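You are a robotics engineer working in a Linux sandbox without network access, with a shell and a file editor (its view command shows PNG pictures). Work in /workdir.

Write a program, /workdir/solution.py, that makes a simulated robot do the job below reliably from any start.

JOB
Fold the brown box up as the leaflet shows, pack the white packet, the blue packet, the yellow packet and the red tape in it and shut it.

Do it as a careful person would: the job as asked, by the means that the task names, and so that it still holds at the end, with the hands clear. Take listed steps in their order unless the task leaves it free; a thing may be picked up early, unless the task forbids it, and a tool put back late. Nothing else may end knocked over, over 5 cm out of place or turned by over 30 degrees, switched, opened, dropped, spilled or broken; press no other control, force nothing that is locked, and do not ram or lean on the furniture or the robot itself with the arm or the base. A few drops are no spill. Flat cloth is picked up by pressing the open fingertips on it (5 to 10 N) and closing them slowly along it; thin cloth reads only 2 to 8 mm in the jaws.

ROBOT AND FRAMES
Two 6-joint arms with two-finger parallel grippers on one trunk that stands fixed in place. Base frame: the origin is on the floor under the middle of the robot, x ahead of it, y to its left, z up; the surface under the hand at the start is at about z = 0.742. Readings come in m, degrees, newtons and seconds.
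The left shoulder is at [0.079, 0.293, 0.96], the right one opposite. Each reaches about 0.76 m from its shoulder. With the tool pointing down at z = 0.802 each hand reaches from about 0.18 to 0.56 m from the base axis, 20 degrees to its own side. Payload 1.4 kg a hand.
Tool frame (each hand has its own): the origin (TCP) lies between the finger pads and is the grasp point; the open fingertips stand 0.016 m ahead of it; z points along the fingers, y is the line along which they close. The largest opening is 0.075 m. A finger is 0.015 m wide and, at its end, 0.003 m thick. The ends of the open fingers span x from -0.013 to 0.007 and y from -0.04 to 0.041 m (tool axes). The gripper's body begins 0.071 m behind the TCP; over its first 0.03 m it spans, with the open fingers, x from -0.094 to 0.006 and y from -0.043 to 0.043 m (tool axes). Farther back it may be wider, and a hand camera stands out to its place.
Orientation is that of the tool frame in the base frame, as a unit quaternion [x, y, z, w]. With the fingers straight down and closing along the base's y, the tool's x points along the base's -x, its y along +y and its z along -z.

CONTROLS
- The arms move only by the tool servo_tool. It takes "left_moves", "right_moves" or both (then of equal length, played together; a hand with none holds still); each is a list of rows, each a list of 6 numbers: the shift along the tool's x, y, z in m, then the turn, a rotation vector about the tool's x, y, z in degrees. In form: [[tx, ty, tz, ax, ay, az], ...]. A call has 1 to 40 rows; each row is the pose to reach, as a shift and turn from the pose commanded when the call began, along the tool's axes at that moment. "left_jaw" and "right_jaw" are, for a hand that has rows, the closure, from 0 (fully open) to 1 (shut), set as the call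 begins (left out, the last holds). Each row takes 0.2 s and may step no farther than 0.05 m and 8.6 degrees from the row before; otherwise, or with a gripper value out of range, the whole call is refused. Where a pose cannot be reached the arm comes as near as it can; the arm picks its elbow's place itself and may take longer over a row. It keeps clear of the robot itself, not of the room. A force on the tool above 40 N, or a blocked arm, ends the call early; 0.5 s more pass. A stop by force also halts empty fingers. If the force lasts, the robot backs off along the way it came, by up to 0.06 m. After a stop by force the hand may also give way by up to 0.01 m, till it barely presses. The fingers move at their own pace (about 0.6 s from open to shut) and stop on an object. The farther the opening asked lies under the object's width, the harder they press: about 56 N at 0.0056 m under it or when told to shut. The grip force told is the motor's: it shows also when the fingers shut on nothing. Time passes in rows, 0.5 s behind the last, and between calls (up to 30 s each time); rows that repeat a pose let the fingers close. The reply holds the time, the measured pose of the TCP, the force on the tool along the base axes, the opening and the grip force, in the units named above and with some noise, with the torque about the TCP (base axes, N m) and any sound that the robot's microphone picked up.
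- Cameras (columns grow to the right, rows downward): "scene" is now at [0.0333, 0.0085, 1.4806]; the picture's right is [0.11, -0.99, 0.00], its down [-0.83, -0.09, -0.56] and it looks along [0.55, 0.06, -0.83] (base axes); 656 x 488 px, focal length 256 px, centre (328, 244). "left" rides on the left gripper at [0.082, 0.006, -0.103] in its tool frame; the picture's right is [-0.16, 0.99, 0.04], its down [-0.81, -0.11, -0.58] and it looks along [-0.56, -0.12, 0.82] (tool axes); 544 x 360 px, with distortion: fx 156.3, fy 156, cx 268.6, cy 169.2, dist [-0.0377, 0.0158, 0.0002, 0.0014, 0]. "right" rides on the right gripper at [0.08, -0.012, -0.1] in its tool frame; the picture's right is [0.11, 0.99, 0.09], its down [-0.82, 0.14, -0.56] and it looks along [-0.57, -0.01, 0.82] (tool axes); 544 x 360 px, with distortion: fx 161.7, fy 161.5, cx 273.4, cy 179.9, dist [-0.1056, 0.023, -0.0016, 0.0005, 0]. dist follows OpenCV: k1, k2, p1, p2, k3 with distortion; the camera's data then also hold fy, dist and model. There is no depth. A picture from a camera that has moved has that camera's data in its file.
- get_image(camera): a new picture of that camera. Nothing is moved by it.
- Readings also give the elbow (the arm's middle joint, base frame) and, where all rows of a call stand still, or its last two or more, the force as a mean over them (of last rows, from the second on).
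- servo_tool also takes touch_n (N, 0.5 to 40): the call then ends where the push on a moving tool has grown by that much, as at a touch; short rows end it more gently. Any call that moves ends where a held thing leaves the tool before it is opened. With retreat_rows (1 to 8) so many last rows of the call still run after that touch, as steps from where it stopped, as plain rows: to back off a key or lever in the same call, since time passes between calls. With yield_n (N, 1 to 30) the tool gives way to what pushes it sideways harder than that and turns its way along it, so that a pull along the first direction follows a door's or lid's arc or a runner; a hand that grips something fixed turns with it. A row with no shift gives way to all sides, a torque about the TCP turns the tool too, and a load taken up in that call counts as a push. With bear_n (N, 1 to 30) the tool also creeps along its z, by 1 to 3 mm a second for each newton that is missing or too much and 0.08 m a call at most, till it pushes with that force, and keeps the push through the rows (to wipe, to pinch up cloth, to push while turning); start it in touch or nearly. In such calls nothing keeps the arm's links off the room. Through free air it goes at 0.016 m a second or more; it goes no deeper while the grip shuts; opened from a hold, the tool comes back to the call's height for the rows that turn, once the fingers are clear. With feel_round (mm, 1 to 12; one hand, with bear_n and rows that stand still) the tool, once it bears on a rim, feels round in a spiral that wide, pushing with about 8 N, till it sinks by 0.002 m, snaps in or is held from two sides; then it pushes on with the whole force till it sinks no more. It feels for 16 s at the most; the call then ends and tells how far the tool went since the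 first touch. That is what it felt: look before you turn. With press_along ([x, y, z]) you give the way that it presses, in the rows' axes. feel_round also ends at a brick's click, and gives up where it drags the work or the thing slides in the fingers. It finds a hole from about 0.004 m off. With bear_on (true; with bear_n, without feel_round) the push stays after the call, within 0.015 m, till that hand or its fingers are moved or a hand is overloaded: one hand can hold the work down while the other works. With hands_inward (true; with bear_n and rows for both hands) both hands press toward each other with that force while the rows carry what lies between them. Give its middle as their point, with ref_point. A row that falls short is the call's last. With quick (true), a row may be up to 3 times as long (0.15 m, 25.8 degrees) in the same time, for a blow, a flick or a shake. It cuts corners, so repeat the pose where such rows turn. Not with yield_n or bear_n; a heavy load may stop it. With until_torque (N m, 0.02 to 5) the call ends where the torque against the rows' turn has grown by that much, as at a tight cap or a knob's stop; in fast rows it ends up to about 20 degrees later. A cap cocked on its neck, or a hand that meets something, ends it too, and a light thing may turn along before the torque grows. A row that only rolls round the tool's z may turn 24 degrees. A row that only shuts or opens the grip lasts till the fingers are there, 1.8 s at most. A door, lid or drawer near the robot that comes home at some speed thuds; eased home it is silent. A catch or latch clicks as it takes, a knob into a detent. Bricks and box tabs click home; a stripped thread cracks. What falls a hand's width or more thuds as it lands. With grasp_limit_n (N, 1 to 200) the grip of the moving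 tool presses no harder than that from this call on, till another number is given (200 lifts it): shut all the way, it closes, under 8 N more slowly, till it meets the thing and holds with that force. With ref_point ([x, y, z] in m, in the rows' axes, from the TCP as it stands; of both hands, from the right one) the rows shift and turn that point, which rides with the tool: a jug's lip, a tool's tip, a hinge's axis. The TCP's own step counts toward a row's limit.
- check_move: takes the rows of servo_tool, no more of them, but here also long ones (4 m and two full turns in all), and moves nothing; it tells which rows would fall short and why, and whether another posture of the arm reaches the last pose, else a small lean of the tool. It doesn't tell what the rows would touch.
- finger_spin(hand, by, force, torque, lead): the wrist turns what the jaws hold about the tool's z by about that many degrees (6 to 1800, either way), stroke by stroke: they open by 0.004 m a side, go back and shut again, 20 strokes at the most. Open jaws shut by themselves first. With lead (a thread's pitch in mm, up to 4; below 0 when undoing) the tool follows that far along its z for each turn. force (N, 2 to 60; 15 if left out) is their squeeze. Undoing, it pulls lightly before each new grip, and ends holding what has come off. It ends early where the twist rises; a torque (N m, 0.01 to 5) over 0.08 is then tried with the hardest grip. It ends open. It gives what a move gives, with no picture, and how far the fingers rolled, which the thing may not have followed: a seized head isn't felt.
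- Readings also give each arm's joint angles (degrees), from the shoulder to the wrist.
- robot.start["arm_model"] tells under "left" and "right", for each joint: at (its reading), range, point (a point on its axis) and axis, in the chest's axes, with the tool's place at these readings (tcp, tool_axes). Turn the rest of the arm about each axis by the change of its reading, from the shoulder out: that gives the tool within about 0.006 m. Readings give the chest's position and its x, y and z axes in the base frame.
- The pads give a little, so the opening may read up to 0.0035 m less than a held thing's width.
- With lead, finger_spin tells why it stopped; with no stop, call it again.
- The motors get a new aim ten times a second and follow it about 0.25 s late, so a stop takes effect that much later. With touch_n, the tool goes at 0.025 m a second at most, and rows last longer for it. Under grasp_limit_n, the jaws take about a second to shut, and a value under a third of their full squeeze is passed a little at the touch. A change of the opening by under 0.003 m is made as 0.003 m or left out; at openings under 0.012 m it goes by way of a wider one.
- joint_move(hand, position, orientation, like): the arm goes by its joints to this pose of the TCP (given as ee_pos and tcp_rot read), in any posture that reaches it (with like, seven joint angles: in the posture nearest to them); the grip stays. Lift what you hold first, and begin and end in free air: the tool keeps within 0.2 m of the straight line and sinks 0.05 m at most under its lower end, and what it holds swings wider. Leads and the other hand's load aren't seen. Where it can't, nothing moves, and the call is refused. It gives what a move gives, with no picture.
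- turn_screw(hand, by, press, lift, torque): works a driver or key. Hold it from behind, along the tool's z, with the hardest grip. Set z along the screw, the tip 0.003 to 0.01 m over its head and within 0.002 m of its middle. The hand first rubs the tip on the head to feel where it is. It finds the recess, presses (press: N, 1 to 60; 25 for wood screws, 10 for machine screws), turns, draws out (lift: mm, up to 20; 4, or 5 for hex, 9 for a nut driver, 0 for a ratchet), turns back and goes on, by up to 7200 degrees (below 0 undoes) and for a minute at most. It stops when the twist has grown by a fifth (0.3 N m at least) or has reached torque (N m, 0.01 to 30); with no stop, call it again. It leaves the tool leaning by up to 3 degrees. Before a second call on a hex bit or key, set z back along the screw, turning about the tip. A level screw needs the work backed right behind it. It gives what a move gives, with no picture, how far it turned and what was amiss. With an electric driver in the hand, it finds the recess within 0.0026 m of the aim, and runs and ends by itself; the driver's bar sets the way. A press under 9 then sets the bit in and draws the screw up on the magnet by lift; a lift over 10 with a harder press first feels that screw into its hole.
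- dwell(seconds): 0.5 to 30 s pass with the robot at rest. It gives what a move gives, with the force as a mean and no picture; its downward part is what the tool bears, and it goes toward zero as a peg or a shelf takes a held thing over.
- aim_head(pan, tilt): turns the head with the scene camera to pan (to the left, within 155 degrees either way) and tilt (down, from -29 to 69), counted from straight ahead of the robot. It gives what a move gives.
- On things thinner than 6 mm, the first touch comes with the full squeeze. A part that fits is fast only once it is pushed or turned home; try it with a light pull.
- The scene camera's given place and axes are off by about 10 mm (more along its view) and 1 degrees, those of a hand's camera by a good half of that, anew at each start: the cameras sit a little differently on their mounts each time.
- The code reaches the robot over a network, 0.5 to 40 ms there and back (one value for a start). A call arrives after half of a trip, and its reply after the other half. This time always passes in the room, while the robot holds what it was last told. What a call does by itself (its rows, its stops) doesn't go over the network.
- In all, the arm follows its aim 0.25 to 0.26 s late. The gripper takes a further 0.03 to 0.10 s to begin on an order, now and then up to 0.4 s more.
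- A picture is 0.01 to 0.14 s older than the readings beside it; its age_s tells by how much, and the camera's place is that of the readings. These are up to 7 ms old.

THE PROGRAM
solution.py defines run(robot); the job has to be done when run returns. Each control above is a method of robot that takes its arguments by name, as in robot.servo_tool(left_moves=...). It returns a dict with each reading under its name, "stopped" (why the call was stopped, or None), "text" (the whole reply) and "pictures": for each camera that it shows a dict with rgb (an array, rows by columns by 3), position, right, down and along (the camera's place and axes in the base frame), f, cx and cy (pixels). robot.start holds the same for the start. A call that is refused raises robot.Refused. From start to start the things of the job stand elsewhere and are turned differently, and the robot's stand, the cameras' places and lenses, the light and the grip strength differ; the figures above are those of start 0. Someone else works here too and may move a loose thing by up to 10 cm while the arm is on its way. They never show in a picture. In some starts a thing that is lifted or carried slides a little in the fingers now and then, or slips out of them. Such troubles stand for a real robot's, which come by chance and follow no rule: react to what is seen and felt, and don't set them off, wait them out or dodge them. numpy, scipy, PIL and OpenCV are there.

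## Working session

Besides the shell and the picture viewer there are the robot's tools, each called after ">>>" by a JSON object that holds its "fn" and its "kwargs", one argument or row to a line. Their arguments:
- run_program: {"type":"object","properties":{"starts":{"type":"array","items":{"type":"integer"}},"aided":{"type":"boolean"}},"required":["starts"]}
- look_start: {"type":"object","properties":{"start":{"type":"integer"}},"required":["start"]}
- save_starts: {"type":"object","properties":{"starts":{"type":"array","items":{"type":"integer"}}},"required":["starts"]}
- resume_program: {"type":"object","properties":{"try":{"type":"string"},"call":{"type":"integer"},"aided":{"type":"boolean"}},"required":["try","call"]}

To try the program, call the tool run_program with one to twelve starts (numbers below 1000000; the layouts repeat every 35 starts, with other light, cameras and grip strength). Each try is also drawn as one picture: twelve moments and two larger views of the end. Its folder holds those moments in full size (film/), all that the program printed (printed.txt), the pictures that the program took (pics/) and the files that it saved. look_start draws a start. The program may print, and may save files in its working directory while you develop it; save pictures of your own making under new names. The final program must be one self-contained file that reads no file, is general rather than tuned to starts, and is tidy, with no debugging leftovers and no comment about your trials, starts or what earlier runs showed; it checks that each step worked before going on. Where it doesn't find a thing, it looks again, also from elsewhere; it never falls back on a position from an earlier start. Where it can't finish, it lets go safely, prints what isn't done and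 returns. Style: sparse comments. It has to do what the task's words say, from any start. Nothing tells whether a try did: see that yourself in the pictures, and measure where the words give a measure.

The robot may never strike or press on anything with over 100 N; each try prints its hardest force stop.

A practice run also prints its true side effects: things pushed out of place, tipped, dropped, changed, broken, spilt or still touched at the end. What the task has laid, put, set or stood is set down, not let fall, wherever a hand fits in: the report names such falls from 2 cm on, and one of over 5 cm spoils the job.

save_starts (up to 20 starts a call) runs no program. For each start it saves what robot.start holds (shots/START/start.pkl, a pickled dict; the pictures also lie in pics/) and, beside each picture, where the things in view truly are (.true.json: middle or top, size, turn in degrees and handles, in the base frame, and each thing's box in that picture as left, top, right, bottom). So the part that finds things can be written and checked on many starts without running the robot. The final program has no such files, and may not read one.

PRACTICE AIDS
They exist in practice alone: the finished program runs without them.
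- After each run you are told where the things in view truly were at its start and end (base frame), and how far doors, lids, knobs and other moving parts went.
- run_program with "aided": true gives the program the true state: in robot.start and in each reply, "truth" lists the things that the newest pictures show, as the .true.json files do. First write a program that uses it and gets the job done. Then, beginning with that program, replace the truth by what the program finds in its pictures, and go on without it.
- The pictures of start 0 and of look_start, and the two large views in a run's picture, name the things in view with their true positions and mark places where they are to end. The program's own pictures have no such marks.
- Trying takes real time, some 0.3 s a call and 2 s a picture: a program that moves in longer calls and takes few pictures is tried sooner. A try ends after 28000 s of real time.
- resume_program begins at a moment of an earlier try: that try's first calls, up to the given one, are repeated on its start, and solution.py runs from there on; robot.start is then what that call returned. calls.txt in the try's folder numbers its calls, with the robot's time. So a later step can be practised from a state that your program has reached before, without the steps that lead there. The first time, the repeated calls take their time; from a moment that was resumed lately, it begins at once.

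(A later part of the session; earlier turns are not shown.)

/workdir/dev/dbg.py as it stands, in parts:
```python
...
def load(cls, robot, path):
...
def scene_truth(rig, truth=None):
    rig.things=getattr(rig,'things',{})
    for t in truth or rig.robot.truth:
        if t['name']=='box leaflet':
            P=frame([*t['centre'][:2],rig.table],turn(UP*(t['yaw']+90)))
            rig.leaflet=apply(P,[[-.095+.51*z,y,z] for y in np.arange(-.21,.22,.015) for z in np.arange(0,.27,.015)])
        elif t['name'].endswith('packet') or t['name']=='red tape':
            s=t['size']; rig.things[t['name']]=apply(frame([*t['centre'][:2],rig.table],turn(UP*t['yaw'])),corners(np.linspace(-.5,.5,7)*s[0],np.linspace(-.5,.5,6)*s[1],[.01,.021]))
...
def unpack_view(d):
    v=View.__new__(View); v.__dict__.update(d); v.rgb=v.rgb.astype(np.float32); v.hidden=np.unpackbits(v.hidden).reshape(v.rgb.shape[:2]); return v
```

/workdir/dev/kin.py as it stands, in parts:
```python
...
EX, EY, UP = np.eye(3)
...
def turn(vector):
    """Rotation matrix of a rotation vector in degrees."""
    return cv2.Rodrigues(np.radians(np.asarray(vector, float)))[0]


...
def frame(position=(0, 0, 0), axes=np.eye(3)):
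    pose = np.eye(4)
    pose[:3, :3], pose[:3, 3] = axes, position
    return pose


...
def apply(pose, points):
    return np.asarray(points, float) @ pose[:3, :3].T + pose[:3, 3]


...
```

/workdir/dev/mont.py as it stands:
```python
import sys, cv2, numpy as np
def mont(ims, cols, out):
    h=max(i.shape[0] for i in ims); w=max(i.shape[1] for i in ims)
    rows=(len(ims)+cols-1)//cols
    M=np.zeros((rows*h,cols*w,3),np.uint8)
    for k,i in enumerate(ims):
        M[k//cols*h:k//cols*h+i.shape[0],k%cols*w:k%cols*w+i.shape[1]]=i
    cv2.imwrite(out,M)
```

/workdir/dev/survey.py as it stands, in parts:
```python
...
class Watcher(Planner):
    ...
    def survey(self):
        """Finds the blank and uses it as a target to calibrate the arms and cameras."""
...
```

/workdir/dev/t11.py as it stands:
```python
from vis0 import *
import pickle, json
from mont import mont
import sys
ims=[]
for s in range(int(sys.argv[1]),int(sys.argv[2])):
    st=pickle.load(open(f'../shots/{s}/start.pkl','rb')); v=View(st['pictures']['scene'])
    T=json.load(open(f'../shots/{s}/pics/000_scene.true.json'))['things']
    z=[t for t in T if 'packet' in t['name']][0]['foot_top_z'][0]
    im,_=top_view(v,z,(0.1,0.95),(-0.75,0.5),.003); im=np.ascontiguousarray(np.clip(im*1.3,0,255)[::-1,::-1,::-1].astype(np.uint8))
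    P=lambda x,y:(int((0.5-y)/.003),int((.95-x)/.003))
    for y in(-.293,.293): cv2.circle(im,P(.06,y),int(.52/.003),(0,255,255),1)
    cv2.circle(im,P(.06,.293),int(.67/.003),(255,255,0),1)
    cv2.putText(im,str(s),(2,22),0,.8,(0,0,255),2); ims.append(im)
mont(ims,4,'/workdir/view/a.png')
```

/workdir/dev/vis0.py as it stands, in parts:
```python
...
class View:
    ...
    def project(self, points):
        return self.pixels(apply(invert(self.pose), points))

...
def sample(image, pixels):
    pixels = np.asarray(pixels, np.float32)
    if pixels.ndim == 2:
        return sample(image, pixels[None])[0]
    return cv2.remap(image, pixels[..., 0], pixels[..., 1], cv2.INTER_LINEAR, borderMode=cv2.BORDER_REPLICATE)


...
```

```bash
cd /workdir; for d in runs/072_start*; do echo "== $d"; cut -c1-200 $d/log.txt; done
```

```text
== runs/072_start0
  resync [ 0.4 -0.4  1.1 -0.7  0.2  0. ]
survey 0.53 111111111111111 [0.3 1.  1.2 1.2 1.  1.  1.2 0.8 0.8 0.3 0.7 0.6 1.8 0.9 0.6] 
 [ 0.1 -0.1  0.1 -1.4  0.  -4.9  0.4 -0.3 -6.2  0.   0.   0.  -2.9 -3.3 -0.7  0.1 -0.3 -0. ] 
 [ 0.3 -0.3  0.1  0.   1.9 -0.5 -1.   2.6 11.9  0.1 -0.1 -0.   2.   2.3 -2.9  0.  -0.1  0. ] 
 [ -2.9   5.1 -25.5   0.4   0.   -0. ] [ 476.4 -114.5  742.5] [  -0.    -0.  -168.2]
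== saved survey at call 37 box477,-112,743/-168/0 Rw=0
== runs/072_start11
survey 0.64 111111111111111 [0.5 0.8 0.7 2.4 0.7 0.8 1.  0.8 0.8 1.1 0.8 1.4 1.2 1.7 0.5] 
 [  0.    0.   -0.1   0.6   0.7   2.1   0.3   3.  -16.5  -0.2   0.1   0.    3.6   1.3  -1.6   0.2  -0.5  -0. ] 
 [-0.2 -0.1  0.1  2.1  0.5 -3.5 -0.4  0.  11.2 -0.  -0.1 -0.1 12.8  6.6 -3.5 -0.  -0.3 -0. ] 
 [ 9.3  5.9 -5.7  0.4  0.2  0.1] [ 354.4 -221.8  738.4] [  -0.    -0.  -177.4]
== saved survey at call 36 box353,-222,737/-178/0 RBe=0 Rw=0 bw=-0 flap=0 lid=0
== runs/072_start13
  resync [-0.3 -0.5  1.  -0.1 -0.3 -0.2]
  resync [-0.3 -0.6  1.7 -1.   0.1 -0.1]
  resync [-0.  -0.4  0.8 -0.5 -0.1 -0.1]
survey 0.54 111111111111110 [0.6 1.9 1.  1.1 0.8 0.6 0.7 1.3 1.7 0.8 0.9 0.8 1.3 0.4] 
 [  0.3  -0.3   0.1   2.1   1.8  -2.   -3.2   4.  -10.2  -0.   -0.2  -0.    7.9  -2.4  -3.4   0.1  -0.2  -0. ] 
 [-0.1 -0.2  0.2  0.8 -0.5  5.5 -1.2 -0.3 -6.7  0.2 -0.4 -0.2  6.  -3.9 -2.7 -0.  -0.1 -0. ] 
 [ 6.7 -4.2 -4.4  1.1 -0.6  0.2] [ 383.3 -125.8  742.4] [  0.    0.  151.5]
== saved survey at call 39 box384,-126,743/151/0 Lw=0 Rw=0 flap=0 lid=0
== runs/072_start16
  resync [-0.1  0.5 -0.9  0.5  0.1  0. ]
  travel lacks -0.4617393097411262 2
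  travel lacks -0.04251129211377802 0
survey 0.49 110111011111100 [0.1 0.8 0.6 0.6 0.8 0.5 0.6 0.6 1.  0.4 1.1] 
 [-0.1 -0.3  0.2 -1.2  0.3  0.8  1.4  5.8  7.3 -0.3  0.2  0.1 -3.7 -2.3  0.  -0.1 -0.2  0. ] 
 [-0.4  0.2  0.3  1.1 -2.2  5.7 -2.6 -1.6 -7.2  0.  -0.1  0.   7.5 -7.8 -2.6 -0.1 -0.5 -0. ] 
 [-2.   1.2  6.9 -0.5 -0.5 -0.7] [ 312.4 -140.1  737.7] [  0.    0.  145.7]
== saved survey at call 38 box315,-138,736/146/0 LBe=0 Lw=0 bw=-0 flap=0 lid=0
== runs/072_start17
  resync [-0.2  0.5 -1.3  1.2  0.1 -0.3]
  resync [ 0.2  0.5 -1.   0.7 -0.2 -0.1]
  resync [-0.1 -0.2  0.9 -0.6 -0.1 -0.2]
survey 0.51 111111111111111 [0.1 1.  1.1 0.8 0.7 1.  1.1 0.7 0.9 0.9 0.9 0.7 0.9 1.9 1. ] 
 [-0.  -0.1  0.1 -2.   1.   2.4  1.9 -1.6  1.9  0.2 -0.1 -0.2 -7.3 -2.3  0.6 -0.1  0.   0. ] 
 [-0.2 -0.3  0.1 -0.4 -1.4  0.4 -0.5 -1.2 -3.4 -0.1  0.3  0.2  0.6 -4.7 -1.7 -0.1 -0.2 -0. ] 
 [-3.9  2.9 -7.1 -0.4 -0.3 -0.5] [ 442.1 -323.   741.7] [  0.    0.  169.4]
== saved survey at call 39 box442,-321,741/169/0 LBe=0 Lw=0 RBe=0 Rs=0 Rw=0 bw=-0 flap=0 lid=0
== runs/072_start2
  resync [-0.  -0.5  0.9 -0.5 -0.1 -0.2]
survey 0.53 111111111111111 [0.5 0.9 0.8 0.9 0.9 0.4 0.3 0.9 1.1 0.4 0.5 0.8 0.8 0.9 0.6] 
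 [-0.1 -0.6  0.2  0.7 -0.2  2.   1.7  0.1  6.8 -0.2  0.1  0.1  3.5  1.  -1.4  0.1  0.1  0. ] 
 [ 0.   0.   0.3  0.5 -0.4  0.4 -0.9 -0.6 -5.3  0.3 -0.1 -0.   5.  -2.3 -2.3  0.  -0.4  0. ] 
 [-2.2  0.9 -6.7 -0.1  0.6 -0.1] [ 342.2 -133.6  733.1] [  0.    0.  160.3]
== saved survey at call 38 box343,-131,732/160/0 Lw=0 Rw=0 bw=-0 flap=0 lid=0
== runs/072_start22
survey 0.65 111111111111111 [0.3 1.2 0.9 1.1 0.9 2.1 0.9 1.  0.6 1.6 0.8 0.6 0.6 1.1 0.6] 
 [-0.2 -0.   0.4 -1.8 -0.   0.7 -3.9 -0.7 -0.2 -0.3 -0.1  0.  -4.5 -0.3  1.1  0.  -0.2  0. ] 
 [ -0.   -0.6  -0.1  -0.8  -0.6  -0.5  -4.8   1.7 -11.2  -0.3  -0.4  -0.1  -2.6  -0.9  -1.9  -0.2   0.1  -0. ] 
 [0.8 1.9 3.5 0.7 1.1 0.2] [511.2 -81.1 734.4] [  -0.    -0.  -162.7]
== saved survey at call 37 box511,-81,734/-163/0 Rw=0
== runs/072_start28
survey 0.45 111111111111111 [0.1 1.7 0.7 1.4 1.3 0.7 0.9 1.2 0.7 0.8 1.  1.3 1.  1.5 1.1] 
 [-0.2 -0.2 -0.5  2.8 -0.1 -1.9 -1.  -0.2 -0.9  0.4  0.1  0.2  9.  -2.3 -4.7  0.   0.2  0. ] 
 [-0.3 -0.6  0.5  1.4 -0.3 -0.8  2.2 -0.7 -3.2  0.3 -0.1 -0.2  8.6 -0.8 -1.5 -0.1  0.1 -0. ] 
 [ -4.4   0.5 -13.1  -0.3  -0.1  -0.7] [ 477.5 -334.7  732. ] [  0.    0.  176.6]
== saved survey at call 37 box477,-332,732/177/0 RBe=0 Rs=0 Rw=0 bw=-0 flap=0 lid=0
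== runs/072_start29
  resync [ 0.2 -0.7  1.4 -0.9  0.   0. ]
  resync [ 0.2  0.2  0.7 -0.9 -0.  -0.2]
  resync [ 0.1 -0.9 -0.   0.7  0.2  0.4]
survey 0.39 111111111111110 [0.6 1.1 0.8 1.1 0.5 1.1 0.9 0.5 0.4 0.7 1.  1.6 0.6 1. ] 
 [ 0.3 -0.4 -0.3 -0.6  2.  -1.4  3.6 -0.9 -2.8 -0.2 -0.1 -0.2 -2.9 -5.8  0.7 -0.1  0.4 -0. ] 
 [ 0.1 -0.4  0.1 -1.4  0.1  2.3 -2.8 -3.4  2.5 -0.8 -0.1  0.  -2.1 -4.4  0.5 -0.1  0.1  0. ] 
 [-4.7 10.8  8.4 -0.4  0.4 -1.3] [ 526.  -230.8  736.1] [  0.    0.  160.1]
== saved survey at call 39 box525,-228,735/160/0 RBe=0 Rw=0 flap=0 lid=0
== runs/072_start33
  travel lacks -1.3823100538145727 4
  travel lacks -1.382310053814576 4
survey 0.38 111111001111111 [0.9 0.9 1.  0.7 0.5 0.4 1.6 0.7 1.7 1.7 1.3 0.9 0.7] 
 [  0.2  -0.    0.   -3.7   0.5   1.5   5.7  -3.7  -8.5  -0.4   0.   -0.2 -14.7   1.3   2.1  -0.1   0.1  -0. ] 
 [  0.   -0.6  -0.1  -5.3   0.5  -3.3  -3.8  -2.8  -3.7  -0.2   0.    0.1 -22.3   6.9  -0.4  -0.1   0.3   0. ] 
 [ 6.8 -1.6  4.1 -0.4  0.1  0.1] [334.7 -52.9 746.8] [  0.    0.  137.1]
== saved survey at call 38 box337,-55,748/137/0 LBe=0 Lw=0 lid=0
== runs/072_start6
  resync [ 0.2  0.4 -1.   0.7 -0.2 -0. ]
  resync [-0.   0.3 -0.8  0.4  0.  -0.1]
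  resync [-0.1 -0.3  0.7 -1.  -0.  -0.3]
survey 0.50 111111111111111 [0.3 0.8 0.7 0.9 0.5 0.6 0.8 0.6 0.9 1.7 1.2 1.3 1.4 1.4 1.6] 
 [ 0.3  0.  -0.3 -1.2  0.8  1.6  1.   2.9 -6.5 -0.4  0.3  0.2 -4.2  1.1 -0.4 -0.  -0.2 -0. ] 
 [ 0.1 -0.4 -0.2  3.   0.8 -1.7  0.8 -4.8 -1.9  0.3 -0.2 -0.2 10.7  2.6 -3.3 -0.2  0.1  0. ] 
 [ 0.8  2.5 14.8  0.8 -1.  -0.4] [ 526.5 -215.   745.6] [  0.    0.  157.6]
== saved survey at call 39 box527,-214,745/158/0 Lw=0 RBe=0 Rw=0 bw=-0 flap=0 lid=0
```

```bash
cd /workdir; grep -n "def roll_front" -A32 runs/047_start21/solution.py; echo ------; awk '/^def run/,0' runs/047_start21/solution.py; echo -----; awk '/^def run/,0' runs/054_start21/solution.py; echo ------;  awk '/^def run/,0' runs/056_start21/solution.py; echo -----; awk '/^def run/,0' runs/067_start21/solution.py
```

```text
974:    def roll_front(self):
975-        """One finger stands the front wall up and irons the inner wall down, the other backs the wall from outside."""
976-        hinge = self.box.crease("front wall")[0]
977-        first = apply(invert(hinge) @ self.box.frames["inner wall"] @ PANELS["inner wall"].hinge, [0, 0.037, -0.0015])[1:] / MM
978-        rows = [(tip, -42, 60, fold) for tip, fold in ((first + [25, 0], None), (first, None), ((28, 82), None), ((6, 87), None), ((-16, 84), 30), ((-34, 75), 60))]
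979-        for fold in (80, 95, 110, 125, 140, 155, 168, 180):
980-            tip = np.array([-2.7, 57]) + np.array([-3.9, -4]) * max(fold - 140, 0) / 40 + (turn(fold * EX) @ [0, 1.5, 40])[1:]
981-            span = np.array([1.5, 15]) - tip
982-            rows.append((tip, max(-42, np.degrees(np.arctan2(span[1], span[0]))) * (fold < 180), min(60, np.hypot(*span)), fold))
983-
984-        def steps(way):
985-            return [(way.at(tip, tilt, opening), self.box.bent({"front wall": 90, "wall top": fold / 2, "inner wall": fold / 2} if fold else {}))
986-                    for tip, tilt, opening, fold in rows]
987-
988-        way = self.choose(self.straddles("front wall", (-35,), (0, -15, 15, -30, 30, -40, 40)), steps, family("front wall"), self.left)
989-        arm, stances = way.arm, [stance for stance, _ in steps(way)]
990-        self.travel(arm, stances[0])
991-        above = self.pin(self.right, [("floor", (0, y)) for y in (45, 60, 75)], stances, 14)
992-        for stance in stances[1:]:
993-            self.insist(arm, [stance], 8, speed=0.04, grasp_limit_n=200)
994-        self.go(arm, stance, wait=20); self.say('squeeze', way)
995-        self.go(self.right, above); self.sync()
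996-        way = Straddle(arm, self.box.crease("front wall")[0], way.along, way.flip, way.lean)
997-        self.go(arm, way.at((-9, 12), 0, 12), grasp_limit_n=200, wait=3); self.say('ease', way)
998-        self.go(arm, way.at((-9, 12), 0, 12, 12, 0.5), jaws=None, wait=3); self.say('down', way)
999-        self.go(arm, way.at((-8.1, 12), 0, 9), wait=5); self.say('shut', way)
1000-        self.way = (way.hinge @ frame(-way.along * MM * EX), way.along, way.flip, way.lean)
1001-
1002-
1003-import pickle, os, re
1004-np.set_printoptions(precision=1, suppress=True, linewidth=220)
1005-def log(*a):
1006-    with open('log.txt', 'a') as f: print(*a, file=f)
------
def run(robot):
    rig = self = load(X, robot, '045_start21/c'); rig.quiet=()
    rig.roll_front(); rig.sync(); save(rig,'d')
    def steps(way):
        s=Stance(frame(apply(self.box.pose,[way.x*MM,-.091,.056]),way.axes),0,np.r_[-25*UP,0,0,0])
        return [(s.shifted(.03*UP),self.box),(s,self.box)]
    opts=[]
    for x in (-70,-55,-40):
        for c,w in self.pokes('floor',(x,-91),leans=(15,30,42,50),banks=(0,-20,20,-35,35)): w.x=x; opts.append((c,w))
    way=self.choose(opts,steps,family('front wall')|{'left front ear','left side'},self.right,[Stance(self.left.goal,.009)])
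    s=steps(way)[1][0]
    self.travel(self.right,s.shifted(.03*UP)); self.go(self.right,s.shifted(.004*UP)); self.settle(self.right,self.right.goal)
    for f in (2,6,10,15,20,25,30):
        self.go(self.right,Stance(s.pose,0,s.push*f/25),wait=5); tell(self,'ridge %d'%f,self.left,self.right)
    self.look(self.right); self.look(self.left)
    self.go(self.right,s.shifted(.03*UP)); tell(self,'up',self.left,self.right)
    way=Straddle(self.left,*self.way)
    for o in (13,17,24):
        self.go(self.left, way.at((1.5-o, 12), 0, o), wait=3); self.say('open', way)
-----
def run(robot):
    rig = self = load(X, robot, '047_start21/d'); rig.quiet=()
    def steps(way):
        s=Stance(frame(apply(self.box.pose,[way.x*MM,-.092,.057]),way.axes),0,np.r_[-25*UP,0,0,0])
        return [(s.shifted(.03*UP),self.box),(s,self.box)]
    opts=[]
    for x in (-70,-60):
        for c,w in self.pokes('floor',(x,-91),leans=(15,0,30),rolls=(-90,90,-60,60,-110,110),banks=(35,20,45)):
            w.x=x; across=self.box.pose[:3,1]; opts.append((c+5*(1-abs(w.axes[:,0]@across))+5*abs(w.axes[2,0]),w))
    way=self.choose(opts,steps,family('front wall')|{'left front ear','left side'},self.right,[Stance(self.left.goal,.009)])
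    s=steps(way)[1][0]; log(self.box.pose[:3,:3].T@way.axes*100)
    self.travel(self.right,s.shifted(.03*UP)); self.go(self.right,s.shifted(.004*UP)); self.settle(self.right,self.right.goal)
    way=Straddle(self.left,*self.way)
    def press(f,w=5): self.go(self.right,Stance(s.pose,0,s.push*f/25),wait=w); tell(self,'ridge %d'%f,self.right)
    def jaw(o,w=3): self.go(self.left, way.at((1.5-o, 12), 0, o), wait=w,grasp_limit_n=200); self.say('jaw', way)
    def squeeze(n): self.go(self.left, way.at((-8.7, 12), 0, 10.2), jaws={self.left:0}, grasp_limit_n=n, wait=6); self.say('squeeze %d'%n, way)
    press(3); jaw(13); squeeze(8); press(14); press(20); press(24); press(28,20); squeeze(14); squeeze(25); squeeze(8)
    press(3); jaw(13); jaw(17)
    self.go(self.right,s.shifted(.03*UP)); tell(self,'up',self.right)
    jaw(24); jaw(30,30)
    self.look(self.right); self.look(self.left); save(rig,'e')
------
def run(robot):
    rig = self = load(X, robot, '054_start21/e'); rig.quiet=()
    self.go(self.right,Stance(self.right.goal).shifted([-.02,-.12,.03])); self.park(self.right); self.go(self.left,Stance(self.left.goal,.03).backed(.08)); self.sync()
    self.park(self.left); self.sync()
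    def steps(way):
        s=Stance(frame(apply(self.box.pose,[way.x*MM,-.092,.055]),way.axes),0,np.r_[-25*UP,0,0,0])
        return [(s.shifted(.03*UP),self.box),(s,self.box)]
    opts=[]
    for x in (0,):
        for c,w in self.pokes('floor',(x,-91),leans=(15,0,30),rolls=(-90,90,-60,60,-110,110,-30,30),banks=(0,)):
            w.x=x; across=self.box.pose[:3,1]; opts.append((c+5*(1-abs(w.axes[:,0]@across))+5*abs(w.axes[2,0]),w))
    way=self.choose(opts,steps,family('front wall')|{'left front ear','left side'},self.right)
    s=steps(way)[1][0]; log(self.box.pose[:3,:3].T@way.axes*100)
    self.travel(self.right,s.shifted(.03*UP)); self.go(self.right,s.shifted(.004*UP)); self.settle(self.right,self.right.goal)
    def press(f,w=5): self.go(self.right,Stance(s.pose,0,s.push*f/25),wait=w); tell(self,'ridge %d'%f,self.right)
    for f in (3,8,12,16,20,24,28,32): press(f)
    press(32,35); press(3)
    self.go(self.right,s.shifted(.03*UP)); tell(self,'up',self.right)
    for k in range(4): self.robot.dwell(seconds=30); tell(self,'wait')
    self.look(self.right); self.sync(); save(rig,'e')
-----
def run(robot):
    rig = self = load(X, robot, '062_start21/r'); rig.quiet=('off','press','tilt','squeeze'); self.robot.calls=705
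    self.note(robot.start); self.jump(self.right,self.right.pose)
    self.things={}; self.sync(); scene_truth(self); scene21(self)
    self.stroke('flap',(0,-15,15,-30,30),97); self.sync(); rig.quiet=()
    B=self.box.pose
    def ax(tilt,lean=0,flip=180): return B[:3,:3]@turn(tilt*EX)@turn(lean*EY)@turn(flip*UP)@DOWN
    pin=Stance(frame(apply(B,[0,-.045,.003]),ax(22)),0,np.r_[-16*UP,0,0,0])
    def steps(way):
        def grip(bend,opening=0.0,pull=0.0):
            box=self.box.bent({'back wall':bend,'flap':self.box.angles['flap']+4*(opening==0)})
            return Stance(way.on(box,'flap').around(0,18,opening).pose,opening*MM,np.r_[box.frames['lid'][:3,:3]@[0,pull,pull/4],0,0,0]),box
        return [(grip(0,24)[0].backed(.04),self.box),grip(0,24),grip(0)]+[grip(b,0,4) for b in np.linspace(0,way.tilt,7)[1:]]
    way=self.choose(self.tilted('flap',(0,),(60,50),(0,-15,15,-30,30)),steps,family('lid'),self.right,[pin])
    arm=self.right; path=[s for s,_ in steps(way)]
    self.travel(arm,path[0])
    self.land(self.left,pin,.09); self.say('pin',self.left)
    self.go(arm,path[1]); self.go(arm,path[2],wait=3); self.say('pinch',arm)
    for s in path[3:]: self.go(arm,s); self.say('up',arm)
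    self.robot.dwell(seconds=7)
    self.go(arm,Stance(s.pose,0)); self.go(arm,Stance(s.pose,.03),wait=2); self.go(arm,Stance(s.pose,.03).backed(.04)); self.sync()
    def bent(b): return self.box.bent({'back wall':min(b-min(b/4,10),90),'lid':max(b-90,min(b/4,10))})
    way=Poke(arm,B[:3,3],0,0); way.axes=ax(-30)
    def step(b): return way.behind(bent(b),'lid',0,25)
    self.travel(arm,step(8))
    self.go(arm,*[step(b) for b in range(15,136,5)]); self.say('up',arm)
    self.robot.dwell(seconds=7); self.look(); self.say('held',arm)
    self.go(arm,*[step(b) for b in (120,110,100,90,80,70,60,50)]); self.go(arm,step(50).backed(.05)); self.say('off',arm)
    self.go(self.left,pin.backed(.09)); self.sync(); self.park(self.right,self.left); self.sync(); save(rig,'g')
```

```bash
cd /workdir/dev; export OMP_NUM_THREADS=1; cat > t13.py <<'E'
from dbg import *
from mont import mont
import glob
ims=[]
for s in (0,2,16,17,29,33):
    V,K=pickle.load(open(f'../runs/072_start{s}/views.pkl','rb'))
    im=np.ascontiguousarray(V[0]['rgb'][:,:,::-1]); cv2.putText(im,str(s),(2,22),0,.8,(0,0,255),2); ims.append(im)
mont(ims,3,'/workdir/view/a.png')
E
python3 t13.py; python3 t11.py 0 20; cp ../view/a.png ../view/b.png; python3 t13.py
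```

```text
(no output)
```

View /workdir/view/a.png

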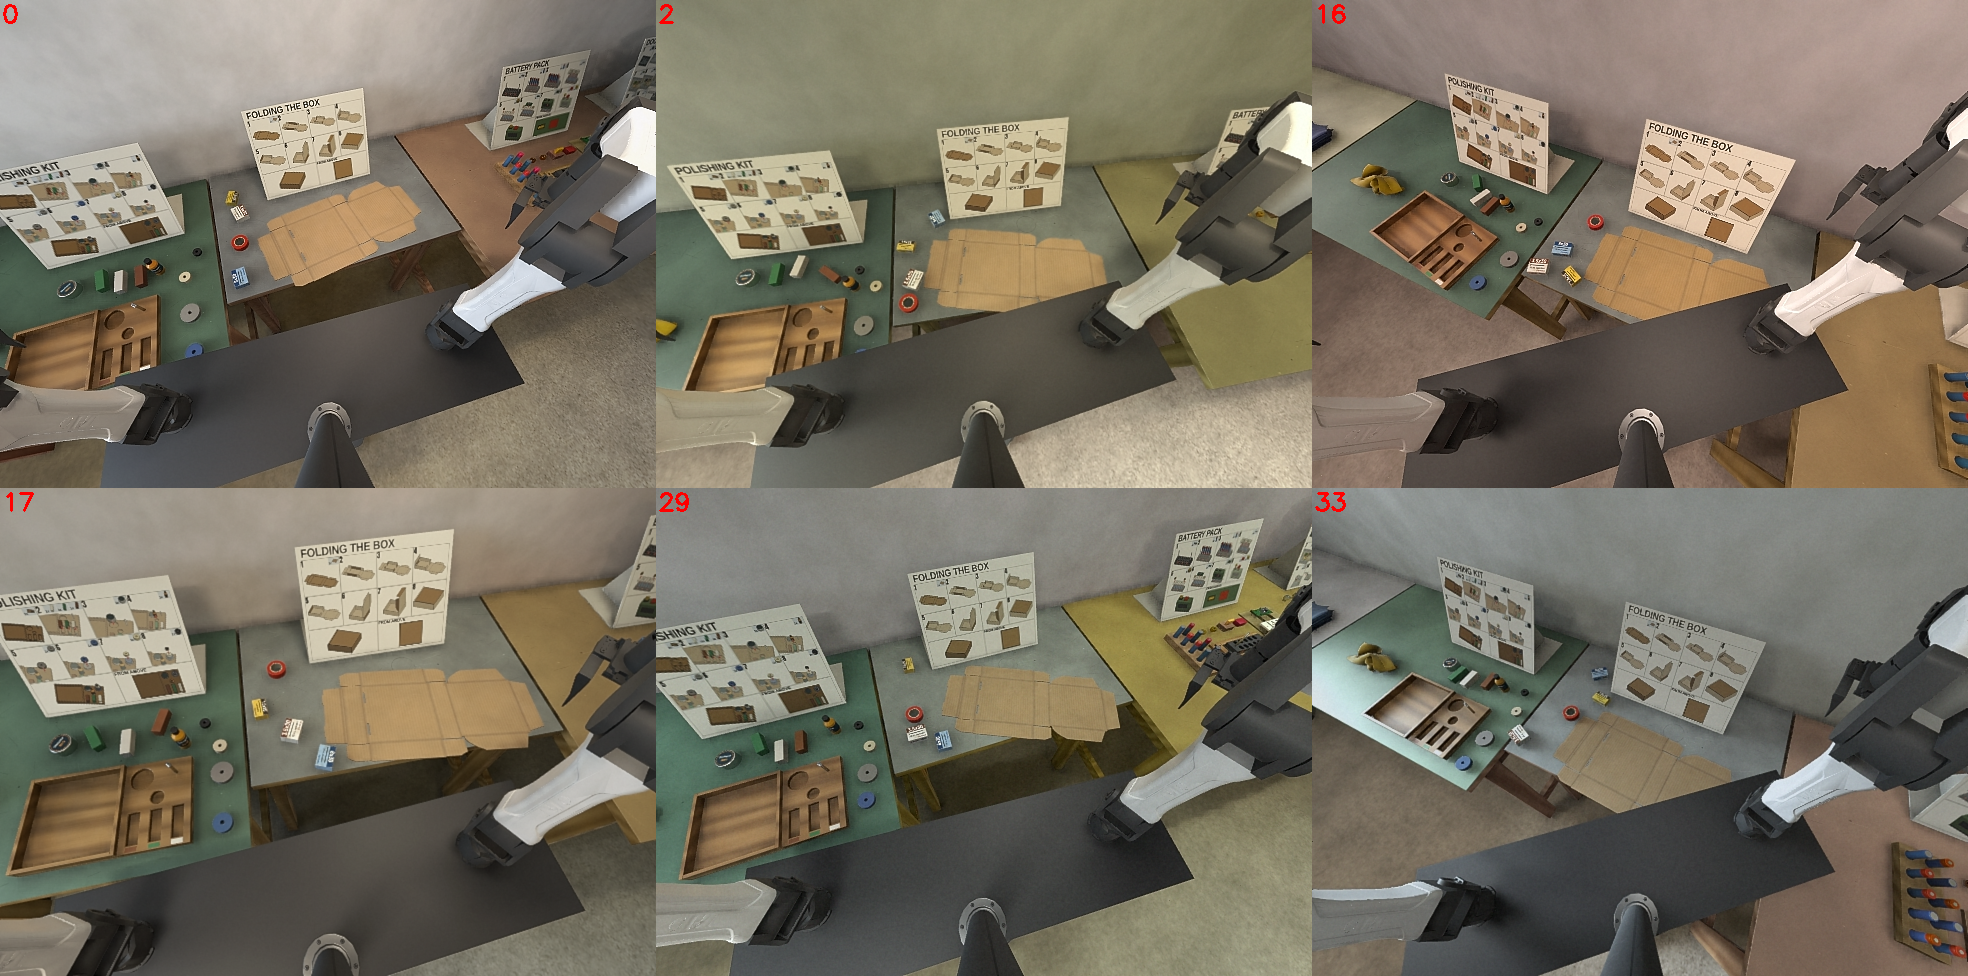

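View /workdir/view/b.png

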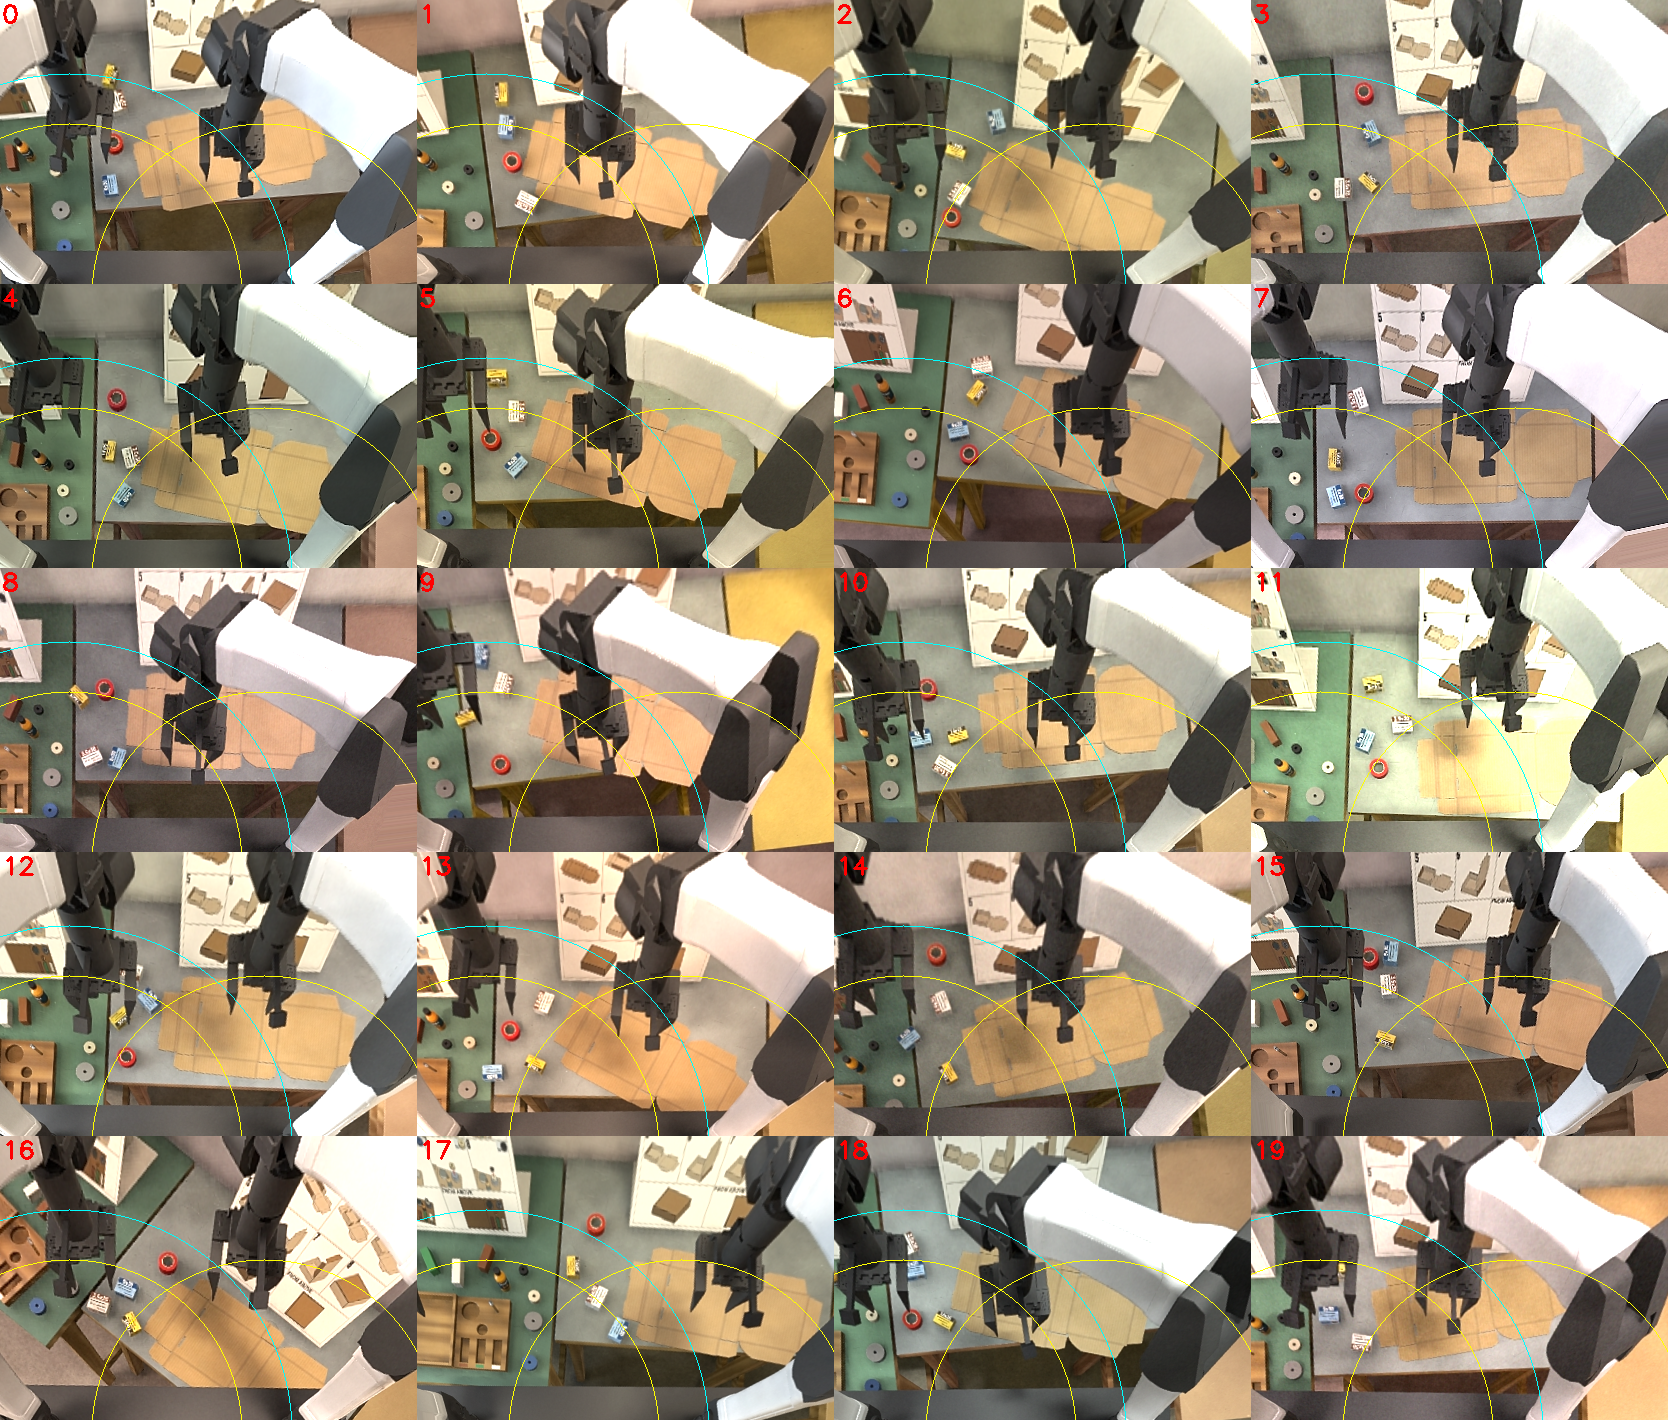

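```bash
cd /workdir/dev; export OMP_NUM_THREADS=1; cat > t13.py <<'E'
from dbg import *
from mont import mont
import json
ims=[]
for s in (0,2,16,17,29,33):
    V,K=pickle.load(open(f'../runs/072_start{s}/views.pkl','rb')); v=unpack_view(V[0])
    z=pickle.load(open(f'../runs/072_start{s}/survey.pkl','rb'))[1]['table']
    L=K.get('box leaflet'); print(s,L and {k:L[k] for k in ('centre','yaw','size')})
    if not L: continue
    P=frame([*L['centre'][:2],z],turn(UP*(L['yaw']+90)))
    xs,ys=np.meshgrid(np.arange(.3,-.6,-.002),np.arange(.6,-.6,-.002),indexing='ij')
    im=sample(v.rgb,v.project(apply(P,np.stack([xs,ys,0*xs],-1))))
    im=np.ascontiguousarray(im[:,:,::-1].astype(np.uint8)); cv2.putText(im,str(s),(2,22),0,.8,(0,0,255),2)
    im[::50,::5]=255; im[::5,::50]=255; ims.append(im)
mont(ims,3,'/workdir/view/a.png')
import glob
H={}
for f in glob.glob('../shots/*/pics/000_scene.true.json'):
    for t in json.load(open(f))['things']:
        if 'packet' in t['name'] or t['name']=='red tape': H.setdefault(t['name'],set()).add((tuple(np.round(t['size'],3)),round(t.get('tilt',0))))
print(H)
E
python3 t13.py
```

```text
0 {'centre': [0.791, -0.156, 0.874], 'yaw': -86.0, 'size': [0.42, 0.193, 0.265]}
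2 None
16 {'centre': [0.516, -0.335, 0.868], 'yaw': -128.0, 'size': [0.42, 0.193, 0.265]}
17 {'centre': [0.751, -0.338, 0.872], 'yaw': -94.0, 'size': [0.42, 0.193, 0.265]}
29 None
33 {'centre': [0.553, -0.299, 0.879], 'yaw': -130.0, 'size': [0.42, 0.193, 0.265]}
{'white packet': {((np.float64(0.058), np.float64(0.046), np.float64(0.022)), 0)}, 'blue packet': {((np.float64(0.058), np.float64(0.042), np.float64(0.021)), 0)}, 'yellow packet': {((np.float64(0.055), np.float64(0.036), np.float64(0.02)), 0)}, 'red tape': {((np.float64(0.054), np.float64(0.054), np.float64(0.019)), 0)}}
```

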